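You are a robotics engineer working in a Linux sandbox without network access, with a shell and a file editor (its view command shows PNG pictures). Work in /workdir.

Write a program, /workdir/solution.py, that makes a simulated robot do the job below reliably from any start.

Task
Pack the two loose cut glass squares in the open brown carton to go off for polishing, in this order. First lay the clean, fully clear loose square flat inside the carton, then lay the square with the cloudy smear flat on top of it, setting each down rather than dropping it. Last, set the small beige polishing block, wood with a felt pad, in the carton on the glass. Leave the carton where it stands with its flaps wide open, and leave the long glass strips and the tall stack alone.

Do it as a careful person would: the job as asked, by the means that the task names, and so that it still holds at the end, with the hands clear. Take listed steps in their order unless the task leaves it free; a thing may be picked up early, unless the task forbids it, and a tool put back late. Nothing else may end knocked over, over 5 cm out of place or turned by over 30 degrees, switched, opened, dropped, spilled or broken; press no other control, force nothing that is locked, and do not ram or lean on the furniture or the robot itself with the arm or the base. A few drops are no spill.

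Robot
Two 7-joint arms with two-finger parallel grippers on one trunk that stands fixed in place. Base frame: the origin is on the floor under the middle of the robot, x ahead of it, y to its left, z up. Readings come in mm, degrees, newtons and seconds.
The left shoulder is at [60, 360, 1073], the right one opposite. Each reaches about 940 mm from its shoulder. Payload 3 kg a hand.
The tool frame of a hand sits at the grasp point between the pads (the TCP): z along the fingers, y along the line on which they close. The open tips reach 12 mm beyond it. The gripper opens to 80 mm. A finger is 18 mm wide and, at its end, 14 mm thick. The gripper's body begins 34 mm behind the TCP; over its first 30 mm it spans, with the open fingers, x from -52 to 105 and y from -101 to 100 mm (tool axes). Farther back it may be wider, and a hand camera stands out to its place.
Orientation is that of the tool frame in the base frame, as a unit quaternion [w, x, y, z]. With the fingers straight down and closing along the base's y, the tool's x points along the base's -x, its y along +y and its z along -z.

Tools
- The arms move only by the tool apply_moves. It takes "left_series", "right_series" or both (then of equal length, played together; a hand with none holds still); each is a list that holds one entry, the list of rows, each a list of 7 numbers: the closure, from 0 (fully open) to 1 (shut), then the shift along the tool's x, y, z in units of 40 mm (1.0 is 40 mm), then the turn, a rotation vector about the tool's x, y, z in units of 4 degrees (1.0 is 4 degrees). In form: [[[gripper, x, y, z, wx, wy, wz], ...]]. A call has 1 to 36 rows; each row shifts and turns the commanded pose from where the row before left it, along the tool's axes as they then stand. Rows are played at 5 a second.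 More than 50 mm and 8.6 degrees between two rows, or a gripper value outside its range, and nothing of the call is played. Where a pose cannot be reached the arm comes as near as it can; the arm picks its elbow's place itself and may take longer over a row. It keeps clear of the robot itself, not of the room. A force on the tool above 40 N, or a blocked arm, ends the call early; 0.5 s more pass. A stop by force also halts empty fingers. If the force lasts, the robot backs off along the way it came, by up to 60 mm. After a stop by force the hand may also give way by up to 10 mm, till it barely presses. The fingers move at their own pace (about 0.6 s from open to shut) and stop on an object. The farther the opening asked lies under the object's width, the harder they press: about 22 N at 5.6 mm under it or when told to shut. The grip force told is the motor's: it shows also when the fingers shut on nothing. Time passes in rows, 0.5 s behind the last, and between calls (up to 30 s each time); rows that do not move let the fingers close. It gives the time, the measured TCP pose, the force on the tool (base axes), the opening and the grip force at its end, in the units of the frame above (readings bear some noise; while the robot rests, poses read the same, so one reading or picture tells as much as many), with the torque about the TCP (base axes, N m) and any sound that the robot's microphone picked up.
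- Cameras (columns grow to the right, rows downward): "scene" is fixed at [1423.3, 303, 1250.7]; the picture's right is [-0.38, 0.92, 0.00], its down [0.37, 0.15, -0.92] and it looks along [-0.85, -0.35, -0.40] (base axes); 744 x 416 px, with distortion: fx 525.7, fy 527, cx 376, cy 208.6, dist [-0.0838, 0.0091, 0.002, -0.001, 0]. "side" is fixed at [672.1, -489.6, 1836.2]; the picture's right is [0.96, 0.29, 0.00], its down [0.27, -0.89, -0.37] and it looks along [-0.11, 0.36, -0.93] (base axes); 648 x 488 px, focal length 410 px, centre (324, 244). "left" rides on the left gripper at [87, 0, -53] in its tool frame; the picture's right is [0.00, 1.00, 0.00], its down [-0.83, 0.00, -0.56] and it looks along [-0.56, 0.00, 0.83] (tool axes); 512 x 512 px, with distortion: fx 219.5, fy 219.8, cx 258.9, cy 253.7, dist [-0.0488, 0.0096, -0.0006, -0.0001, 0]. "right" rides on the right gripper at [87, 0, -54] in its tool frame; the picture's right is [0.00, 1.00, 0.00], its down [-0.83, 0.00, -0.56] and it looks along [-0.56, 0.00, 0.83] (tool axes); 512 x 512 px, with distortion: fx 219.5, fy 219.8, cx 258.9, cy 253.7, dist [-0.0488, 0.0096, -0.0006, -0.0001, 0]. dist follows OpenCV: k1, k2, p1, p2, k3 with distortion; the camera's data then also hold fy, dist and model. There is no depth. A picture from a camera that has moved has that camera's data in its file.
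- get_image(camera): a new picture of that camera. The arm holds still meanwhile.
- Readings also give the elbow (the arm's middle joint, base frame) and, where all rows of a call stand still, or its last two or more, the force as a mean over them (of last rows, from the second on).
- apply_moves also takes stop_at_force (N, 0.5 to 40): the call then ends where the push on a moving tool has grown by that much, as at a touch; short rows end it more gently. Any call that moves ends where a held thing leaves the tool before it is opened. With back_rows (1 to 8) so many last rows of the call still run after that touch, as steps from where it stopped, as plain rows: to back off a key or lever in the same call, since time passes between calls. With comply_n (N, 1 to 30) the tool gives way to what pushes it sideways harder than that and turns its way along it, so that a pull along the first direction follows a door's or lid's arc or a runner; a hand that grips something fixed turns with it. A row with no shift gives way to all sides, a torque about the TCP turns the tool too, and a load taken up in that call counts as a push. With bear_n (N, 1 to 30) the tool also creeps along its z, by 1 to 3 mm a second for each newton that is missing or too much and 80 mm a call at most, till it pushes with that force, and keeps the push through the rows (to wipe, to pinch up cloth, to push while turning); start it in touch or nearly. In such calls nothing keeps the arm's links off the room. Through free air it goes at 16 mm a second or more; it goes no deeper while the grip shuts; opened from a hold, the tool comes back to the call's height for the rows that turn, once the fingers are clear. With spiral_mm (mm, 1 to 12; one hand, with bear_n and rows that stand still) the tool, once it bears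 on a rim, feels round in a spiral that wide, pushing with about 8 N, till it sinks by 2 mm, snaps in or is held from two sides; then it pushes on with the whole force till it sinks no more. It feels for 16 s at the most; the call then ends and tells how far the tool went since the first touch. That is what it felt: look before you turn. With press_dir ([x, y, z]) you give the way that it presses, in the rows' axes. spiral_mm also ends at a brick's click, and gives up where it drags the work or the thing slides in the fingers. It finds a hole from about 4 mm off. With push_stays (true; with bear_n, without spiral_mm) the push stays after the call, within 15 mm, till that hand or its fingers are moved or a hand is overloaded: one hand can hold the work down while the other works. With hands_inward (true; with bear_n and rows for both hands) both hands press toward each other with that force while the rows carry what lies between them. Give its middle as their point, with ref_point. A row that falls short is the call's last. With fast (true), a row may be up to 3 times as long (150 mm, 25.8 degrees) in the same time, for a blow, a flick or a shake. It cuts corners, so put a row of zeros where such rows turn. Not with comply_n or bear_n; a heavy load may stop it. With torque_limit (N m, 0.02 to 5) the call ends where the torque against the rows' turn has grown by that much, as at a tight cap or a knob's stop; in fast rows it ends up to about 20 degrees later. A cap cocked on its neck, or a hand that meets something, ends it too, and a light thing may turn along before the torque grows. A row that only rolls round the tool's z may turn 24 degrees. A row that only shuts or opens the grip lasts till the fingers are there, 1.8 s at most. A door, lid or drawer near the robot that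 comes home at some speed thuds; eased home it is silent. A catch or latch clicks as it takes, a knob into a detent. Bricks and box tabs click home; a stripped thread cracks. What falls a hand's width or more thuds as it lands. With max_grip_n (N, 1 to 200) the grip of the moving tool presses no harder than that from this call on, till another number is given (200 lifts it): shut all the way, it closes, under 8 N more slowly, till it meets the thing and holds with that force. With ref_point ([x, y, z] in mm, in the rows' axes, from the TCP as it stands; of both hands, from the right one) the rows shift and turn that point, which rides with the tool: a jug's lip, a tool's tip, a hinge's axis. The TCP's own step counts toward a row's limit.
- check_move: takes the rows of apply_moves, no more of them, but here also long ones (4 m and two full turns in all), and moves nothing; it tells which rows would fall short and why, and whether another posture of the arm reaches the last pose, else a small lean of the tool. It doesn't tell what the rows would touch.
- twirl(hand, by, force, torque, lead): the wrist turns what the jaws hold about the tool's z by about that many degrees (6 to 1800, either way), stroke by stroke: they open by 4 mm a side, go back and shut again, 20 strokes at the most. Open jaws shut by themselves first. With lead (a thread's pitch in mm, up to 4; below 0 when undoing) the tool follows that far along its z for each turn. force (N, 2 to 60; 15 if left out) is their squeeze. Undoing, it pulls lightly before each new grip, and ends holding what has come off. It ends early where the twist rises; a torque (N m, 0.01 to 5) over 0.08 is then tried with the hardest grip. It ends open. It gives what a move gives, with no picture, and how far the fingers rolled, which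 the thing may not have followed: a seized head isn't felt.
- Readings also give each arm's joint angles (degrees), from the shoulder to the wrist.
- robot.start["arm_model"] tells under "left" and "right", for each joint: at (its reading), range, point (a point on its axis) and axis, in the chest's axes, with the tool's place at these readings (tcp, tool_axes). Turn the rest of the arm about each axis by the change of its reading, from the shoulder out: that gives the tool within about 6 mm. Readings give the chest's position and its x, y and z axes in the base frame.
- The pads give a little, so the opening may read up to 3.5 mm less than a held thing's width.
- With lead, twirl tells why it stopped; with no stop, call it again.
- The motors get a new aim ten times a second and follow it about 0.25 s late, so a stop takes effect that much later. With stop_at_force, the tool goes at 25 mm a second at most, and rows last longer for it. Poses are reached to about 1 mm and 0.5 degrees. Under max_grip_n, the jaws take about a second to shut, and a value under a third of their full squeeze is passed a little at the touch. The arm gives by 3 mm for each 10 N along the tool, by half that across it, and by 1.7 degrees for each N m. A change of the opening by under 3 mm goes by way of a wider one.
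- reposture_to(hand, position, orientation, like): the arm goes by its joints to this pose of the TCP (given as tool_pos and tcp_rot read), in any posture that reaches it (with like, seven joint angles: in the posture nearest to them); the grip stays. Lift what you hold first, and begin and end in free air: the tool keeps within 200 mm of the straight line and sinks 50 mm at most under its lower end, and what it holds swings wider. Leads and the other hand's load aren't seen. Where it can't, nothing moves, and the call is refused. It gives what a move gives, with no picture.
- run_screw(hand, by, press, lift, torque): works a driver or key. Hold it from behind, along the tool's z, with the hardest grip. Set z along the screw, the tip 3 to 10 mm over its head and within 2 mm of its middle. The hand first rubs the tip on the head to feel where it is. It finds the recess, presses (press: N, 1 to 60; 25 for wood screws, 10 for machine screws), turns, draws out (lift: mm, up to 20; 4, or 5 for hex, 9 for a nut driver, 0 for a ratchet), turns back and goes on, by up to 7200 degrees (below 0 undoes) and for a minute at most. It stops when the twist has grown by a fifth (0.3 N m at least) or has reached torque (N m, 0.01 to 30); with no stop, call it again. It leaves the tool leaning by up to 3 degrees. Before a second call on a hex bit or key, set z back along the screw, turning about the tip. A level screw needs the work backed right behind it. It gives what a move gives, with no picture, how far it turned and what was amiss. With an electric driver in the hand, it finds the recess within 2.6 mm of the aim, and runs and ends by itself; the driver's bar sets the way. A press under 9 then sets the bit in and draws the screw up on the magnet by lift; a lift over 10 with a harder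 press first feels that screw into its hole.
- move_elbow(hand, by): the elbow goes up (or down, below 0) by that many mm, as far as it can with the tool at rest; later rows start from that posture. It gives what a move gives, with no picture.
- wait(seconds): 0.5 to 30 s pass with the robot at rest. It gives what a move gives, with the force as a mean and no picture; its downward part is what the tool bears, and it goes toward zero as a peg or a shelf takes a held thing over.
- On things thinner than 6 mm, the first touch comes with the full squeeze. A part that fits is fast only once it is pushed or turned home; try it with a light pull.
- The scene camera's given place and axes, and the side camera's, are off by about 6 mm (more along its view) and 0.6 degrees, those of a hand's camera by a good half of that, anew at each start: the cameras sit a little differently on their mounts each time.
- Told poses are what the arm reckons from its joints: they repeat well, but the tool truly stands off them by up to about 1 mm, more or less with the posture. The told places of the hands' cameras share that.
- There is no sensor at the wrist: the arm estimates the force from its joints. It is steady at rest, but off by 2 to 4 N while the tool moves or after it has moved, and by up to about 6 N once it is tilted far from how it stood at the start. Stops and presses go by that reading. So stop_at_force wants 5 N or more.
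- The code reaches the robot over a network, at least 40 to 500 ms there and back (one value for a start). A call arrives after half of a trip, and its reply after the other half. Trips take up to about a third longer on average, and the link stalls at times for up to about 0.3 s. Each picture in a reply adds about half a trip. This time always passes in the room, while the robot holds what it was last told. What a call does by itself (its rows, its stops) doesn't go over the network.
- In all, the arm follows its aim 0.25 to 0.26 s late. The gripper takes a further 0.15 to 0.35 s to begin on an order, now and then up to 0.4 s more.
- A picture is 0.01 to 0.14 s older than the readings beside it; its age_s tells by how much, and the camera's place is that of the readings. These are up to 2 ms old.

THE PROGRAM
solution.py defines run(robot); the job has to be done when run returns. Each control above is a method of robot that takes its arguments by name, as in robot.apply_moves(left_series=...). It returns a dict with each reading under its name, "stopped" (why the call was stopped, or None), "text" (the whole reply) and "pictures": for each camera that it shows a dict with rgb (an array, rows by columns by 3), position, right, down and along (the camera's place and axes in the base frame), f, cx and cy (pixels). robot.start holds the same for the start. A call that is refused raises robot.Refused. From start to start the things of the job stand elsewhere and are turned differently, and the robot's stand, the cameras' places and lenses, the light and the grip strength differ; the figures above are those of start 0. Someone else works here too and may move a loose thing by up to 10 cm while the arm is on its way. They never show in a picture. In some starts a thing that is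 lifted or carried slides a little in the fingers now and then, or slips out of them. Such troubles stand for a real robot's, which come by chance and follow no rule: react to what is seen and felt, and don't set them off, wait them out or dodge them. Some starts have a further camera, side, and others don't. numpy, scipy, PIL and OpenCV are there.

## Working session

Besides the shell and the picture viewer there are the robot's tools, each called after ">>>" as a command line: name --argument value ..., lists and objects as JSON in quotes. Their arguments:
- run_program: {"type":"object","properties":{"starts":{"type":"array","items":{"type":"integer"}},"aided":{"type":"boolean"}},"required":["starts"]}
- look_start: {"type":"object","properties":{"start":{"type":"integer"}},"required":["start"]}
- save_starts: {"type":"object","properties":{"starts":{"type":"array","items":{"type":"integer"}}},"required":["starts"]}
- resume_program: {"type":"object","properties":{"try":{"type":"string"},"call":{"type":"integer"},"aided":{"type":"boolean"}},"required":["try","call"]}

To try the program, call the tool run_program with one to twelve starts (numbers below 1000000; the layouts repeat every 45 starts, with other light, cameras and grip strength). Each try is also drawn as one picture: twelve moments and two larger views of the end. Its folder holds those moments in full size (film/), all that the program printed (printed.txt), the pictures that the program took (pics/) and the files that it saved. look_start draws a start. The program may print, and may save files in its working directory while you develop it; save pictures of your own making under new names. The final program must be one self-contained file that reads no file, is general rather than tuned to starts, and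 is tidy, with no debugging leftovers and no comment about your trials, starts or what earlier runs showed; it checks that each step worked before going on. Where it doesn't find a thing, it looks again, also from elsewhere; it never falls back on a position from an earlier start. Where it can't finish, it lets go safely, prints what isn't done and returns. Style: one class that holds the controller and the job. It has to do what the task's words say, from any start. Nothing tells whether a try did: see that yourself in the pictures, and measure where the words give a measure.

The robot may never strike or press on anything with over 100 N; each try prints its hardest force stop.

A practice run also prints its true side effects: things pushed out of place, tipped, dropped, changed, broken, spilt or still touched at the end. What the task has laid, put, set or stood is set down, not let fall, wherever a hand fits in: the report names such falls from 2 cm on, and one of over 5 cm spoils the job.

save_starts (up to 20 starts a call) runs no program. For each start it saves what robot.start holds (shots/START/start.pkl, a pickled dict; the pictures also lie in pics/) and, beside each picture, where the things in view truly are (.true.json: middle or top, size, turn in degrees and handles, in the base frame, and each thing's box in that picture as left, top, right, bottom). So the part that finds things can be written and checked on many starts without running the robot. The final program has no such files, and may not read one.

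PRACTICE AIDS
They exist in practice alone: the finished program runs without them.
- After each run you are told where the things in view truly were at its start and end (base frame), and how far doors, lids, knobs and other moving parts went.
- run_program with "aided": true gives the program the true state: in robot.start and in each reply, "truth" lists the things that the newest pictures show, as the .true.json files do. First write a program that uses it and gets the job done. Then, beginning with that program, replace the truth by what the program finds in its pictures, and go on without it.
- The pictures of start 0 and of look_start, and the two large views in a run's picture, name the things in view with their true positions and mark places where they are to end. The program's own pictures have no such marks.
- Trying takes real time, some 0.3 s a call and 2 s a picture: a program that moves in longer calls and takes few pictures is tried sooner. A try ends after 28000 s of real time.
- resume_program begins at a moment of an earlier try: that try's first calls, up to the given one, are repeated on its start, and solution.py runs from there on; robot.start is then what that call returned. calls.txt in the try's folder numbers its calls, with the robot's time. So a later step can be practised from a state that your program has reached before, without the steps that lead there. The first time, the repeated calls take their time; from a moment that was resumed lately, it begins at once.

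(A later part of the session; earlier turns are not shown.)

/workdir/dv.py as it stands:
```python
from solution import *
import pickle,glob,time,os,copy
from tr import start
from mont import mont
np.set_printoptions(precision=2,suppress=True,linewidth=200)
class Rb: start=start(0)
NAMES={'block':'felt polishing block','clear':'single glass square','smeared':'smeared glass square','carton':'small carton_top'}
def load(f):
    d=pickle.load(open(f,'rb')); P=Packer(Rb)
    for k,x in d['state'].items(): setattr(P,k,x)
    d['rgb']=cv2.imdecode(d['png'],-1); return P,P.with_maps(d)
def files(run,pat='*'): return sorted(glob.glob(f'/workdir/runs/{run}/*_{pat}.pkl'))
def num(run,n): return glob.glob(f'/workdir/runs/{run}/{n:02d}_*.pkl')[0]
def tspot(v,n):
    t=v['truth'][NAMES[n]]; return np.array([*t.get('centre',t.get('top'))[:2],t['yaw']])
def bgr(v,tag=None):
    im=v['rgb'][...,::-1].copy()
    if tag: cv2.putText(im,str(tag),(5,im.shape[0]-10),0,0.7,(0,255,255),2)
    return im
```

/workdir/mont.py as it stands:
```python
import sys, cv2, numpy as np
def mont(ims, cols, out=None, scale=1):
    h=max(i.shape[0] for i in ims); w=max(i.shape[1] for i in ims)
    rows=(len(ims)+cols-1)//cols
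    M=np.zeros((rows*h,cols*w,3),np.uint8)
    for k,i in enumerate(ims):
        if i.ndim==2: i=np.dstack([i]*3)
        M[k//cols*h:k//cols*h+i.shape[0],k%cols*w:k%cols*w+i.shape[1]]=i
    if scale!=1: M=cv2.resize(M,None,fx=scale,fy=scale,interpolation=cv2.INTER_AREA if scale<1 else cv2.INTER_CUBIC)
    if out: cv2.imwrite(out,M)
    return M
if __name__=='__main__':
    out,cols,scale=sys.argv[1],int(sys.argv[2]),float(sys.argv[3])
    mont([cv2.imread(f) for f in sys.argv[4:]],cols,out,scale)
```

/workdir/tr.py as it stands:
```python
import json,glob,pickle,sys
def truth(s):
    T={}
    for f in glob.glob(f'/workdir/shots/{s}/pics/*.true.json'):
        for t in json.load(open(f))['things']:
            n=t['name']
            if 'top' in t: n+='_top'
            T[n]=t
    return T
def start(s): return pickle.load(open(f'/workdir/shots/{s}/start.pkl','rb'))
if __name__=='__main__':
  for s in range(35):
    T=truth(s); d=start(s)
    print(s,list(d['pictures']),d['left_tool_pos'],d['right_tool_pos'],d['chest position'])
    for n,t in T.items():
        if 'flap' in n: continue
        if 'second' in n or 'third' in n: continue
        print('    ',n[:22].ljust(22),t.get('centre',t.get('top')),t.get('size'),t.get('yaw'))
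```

View /workdir/v/a.png

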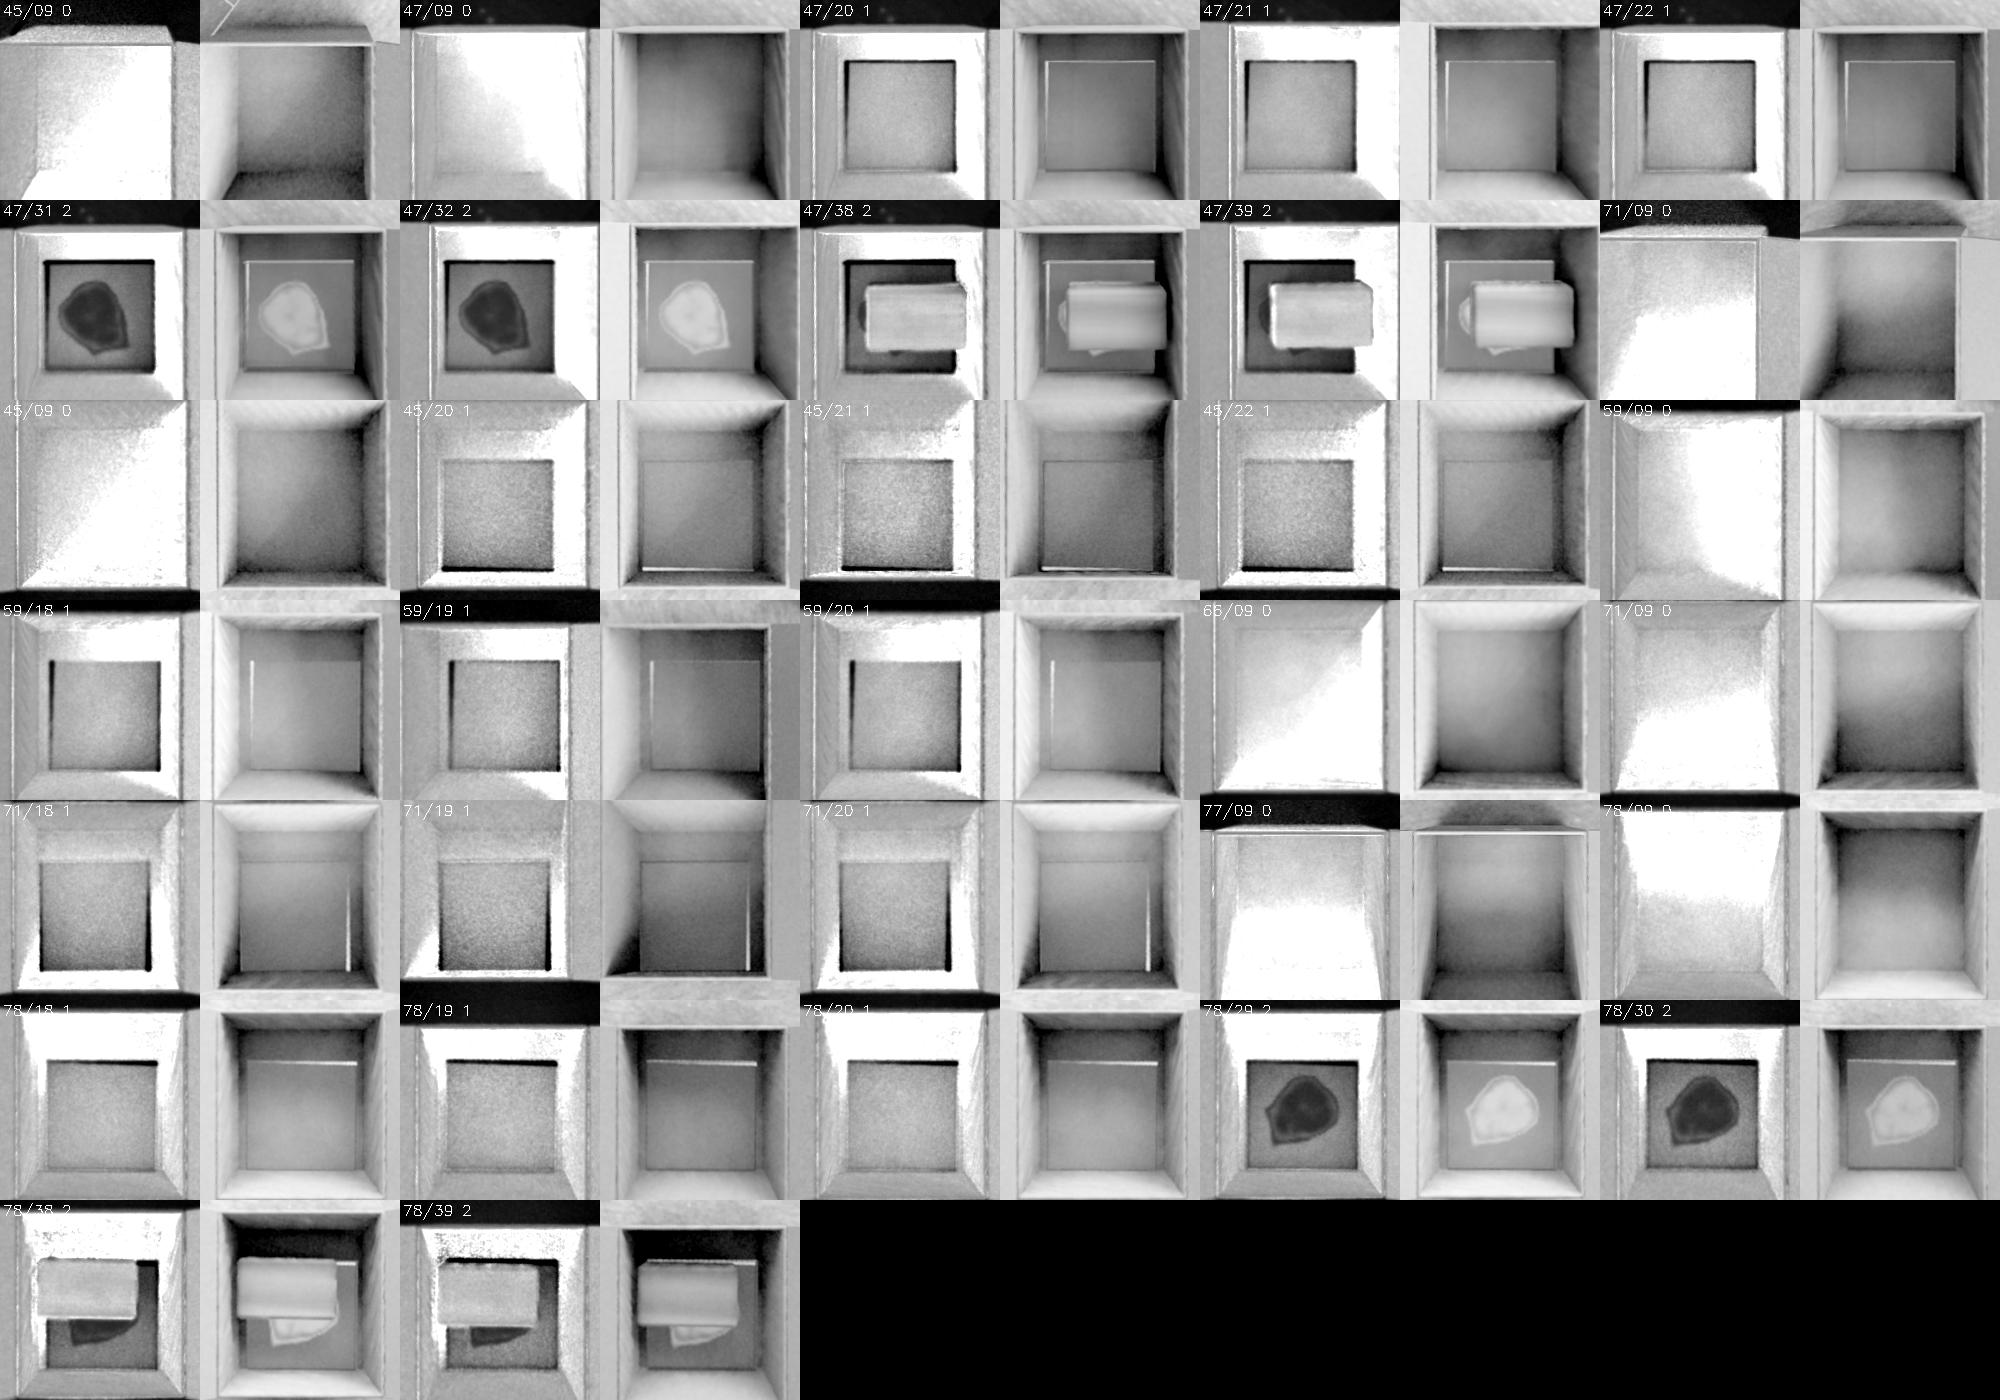

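```bash
cd /workdir; cat > q1.py <<'E'
from dv import *
ims=[]
for run in ('019_start78','017_start47'):
  for f in files(run,'pack_block')[-4:]:
    P,v=load(f); ims.append(bgr(v,f'{run[4:]} {f.split("/")[-1][:2]}'))
mont(ims,4,'v/a.png',0.9)
E
python3 q1.py; grep -A14 setting runs/017_start47/log.txt
```

```text
setting 1.8 None [  9.6   3.6   3.6   5.1  -9.6 270.7  -0.   -0.    0.3  -0.3]
pack_   t 244 inhand [  1.7   3.9 206.2] yaw -79.0 tilt 0 [800.0, 830.0] carton [-0.3 -1.   0.1] op 79.8 st 686
   fit block find_block 0.43 [ 1.5 -0.5  0.2] # 33
setting 4.1 [860.5 366.5 -78.8] [ 6.7  3.5  3.7  8.1 12.1 90.8 -0.   0.  -0.4 -0.4]
pack_   t 260 inhand [ -0.6   0.7 111.4] yaw -79.0 tilt 0 [800.0, 830.0] carton [-0.3 -1.   0.1] op 79.8 st 711
pack_   t 261 inhand [ 2.9  1.8 41.3] yaw -79.0 tilt 0 [800.0, 830.0] carton [-0.3 -1.   0.1] op 79.8 st 709
   fit block is_there 0.32 [-0.4  2.4  0.2] # 34
pack_   t 263 inhand [ 5.   1.4 10.8] yaw -79.0 tilt 0 [800.0, 830.0] carton [-0.3 -1.   0.1] op 79.8 st 710
pack_   t 266 inhand [ 5.3  0.4 10.9] yaw -79.0 tilt 0 [800.0, 830.0] carton [-0.3 -1.   0.1] op 54.5 st 710
pack_   t 268 inhand [ 4.9  0.3 11.3] yaw -79.0 tilt 0 [900.0, 930.0] carton [-0.3 -1.   0.1] op 54.5 st 711
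pack_   t 272 inhand [ 5.3  0.1 10.4] yaw -137.0 tilt 0 [914.0, 945.0] carton [-0.3 -1.   0.1] op 54.5 st 556
pack_   t 277 inhand [ 6.   0.1 10.5] yaw -137.0 tilt 0 [820.0, 850.0] carton [-0.3 -1.   0.1] op 54.5 st 550
pack_   t 279 inhand [ 5.1  0.4 10.8] yaw -137.0 tilt 0 [814.0, 844.0] carton [-0.3 -1.   0.1] op 54.5 st 549
pack_   t 281 inhand [ 5.2  0.4 10.9] yaw -137.0 tilt 0 [814.0, 844.0] carton [-0.3 -1.   0.1] op 64.3 st 549
pack_   t 283 inhand [-1.   0.7 88.8] yaw -137.0 tilt 0 [814.0, 844.0] carton [-0.3 -1.   0.1] op 64.3 st 551
   fit carton follow_carton 0.39 [-0.7  0.4 -0.3] # 38
   fit carton follow_carton 0.37 [ 0.2  0.9 -0.1] # 39
end t 293.5 calls 138
```

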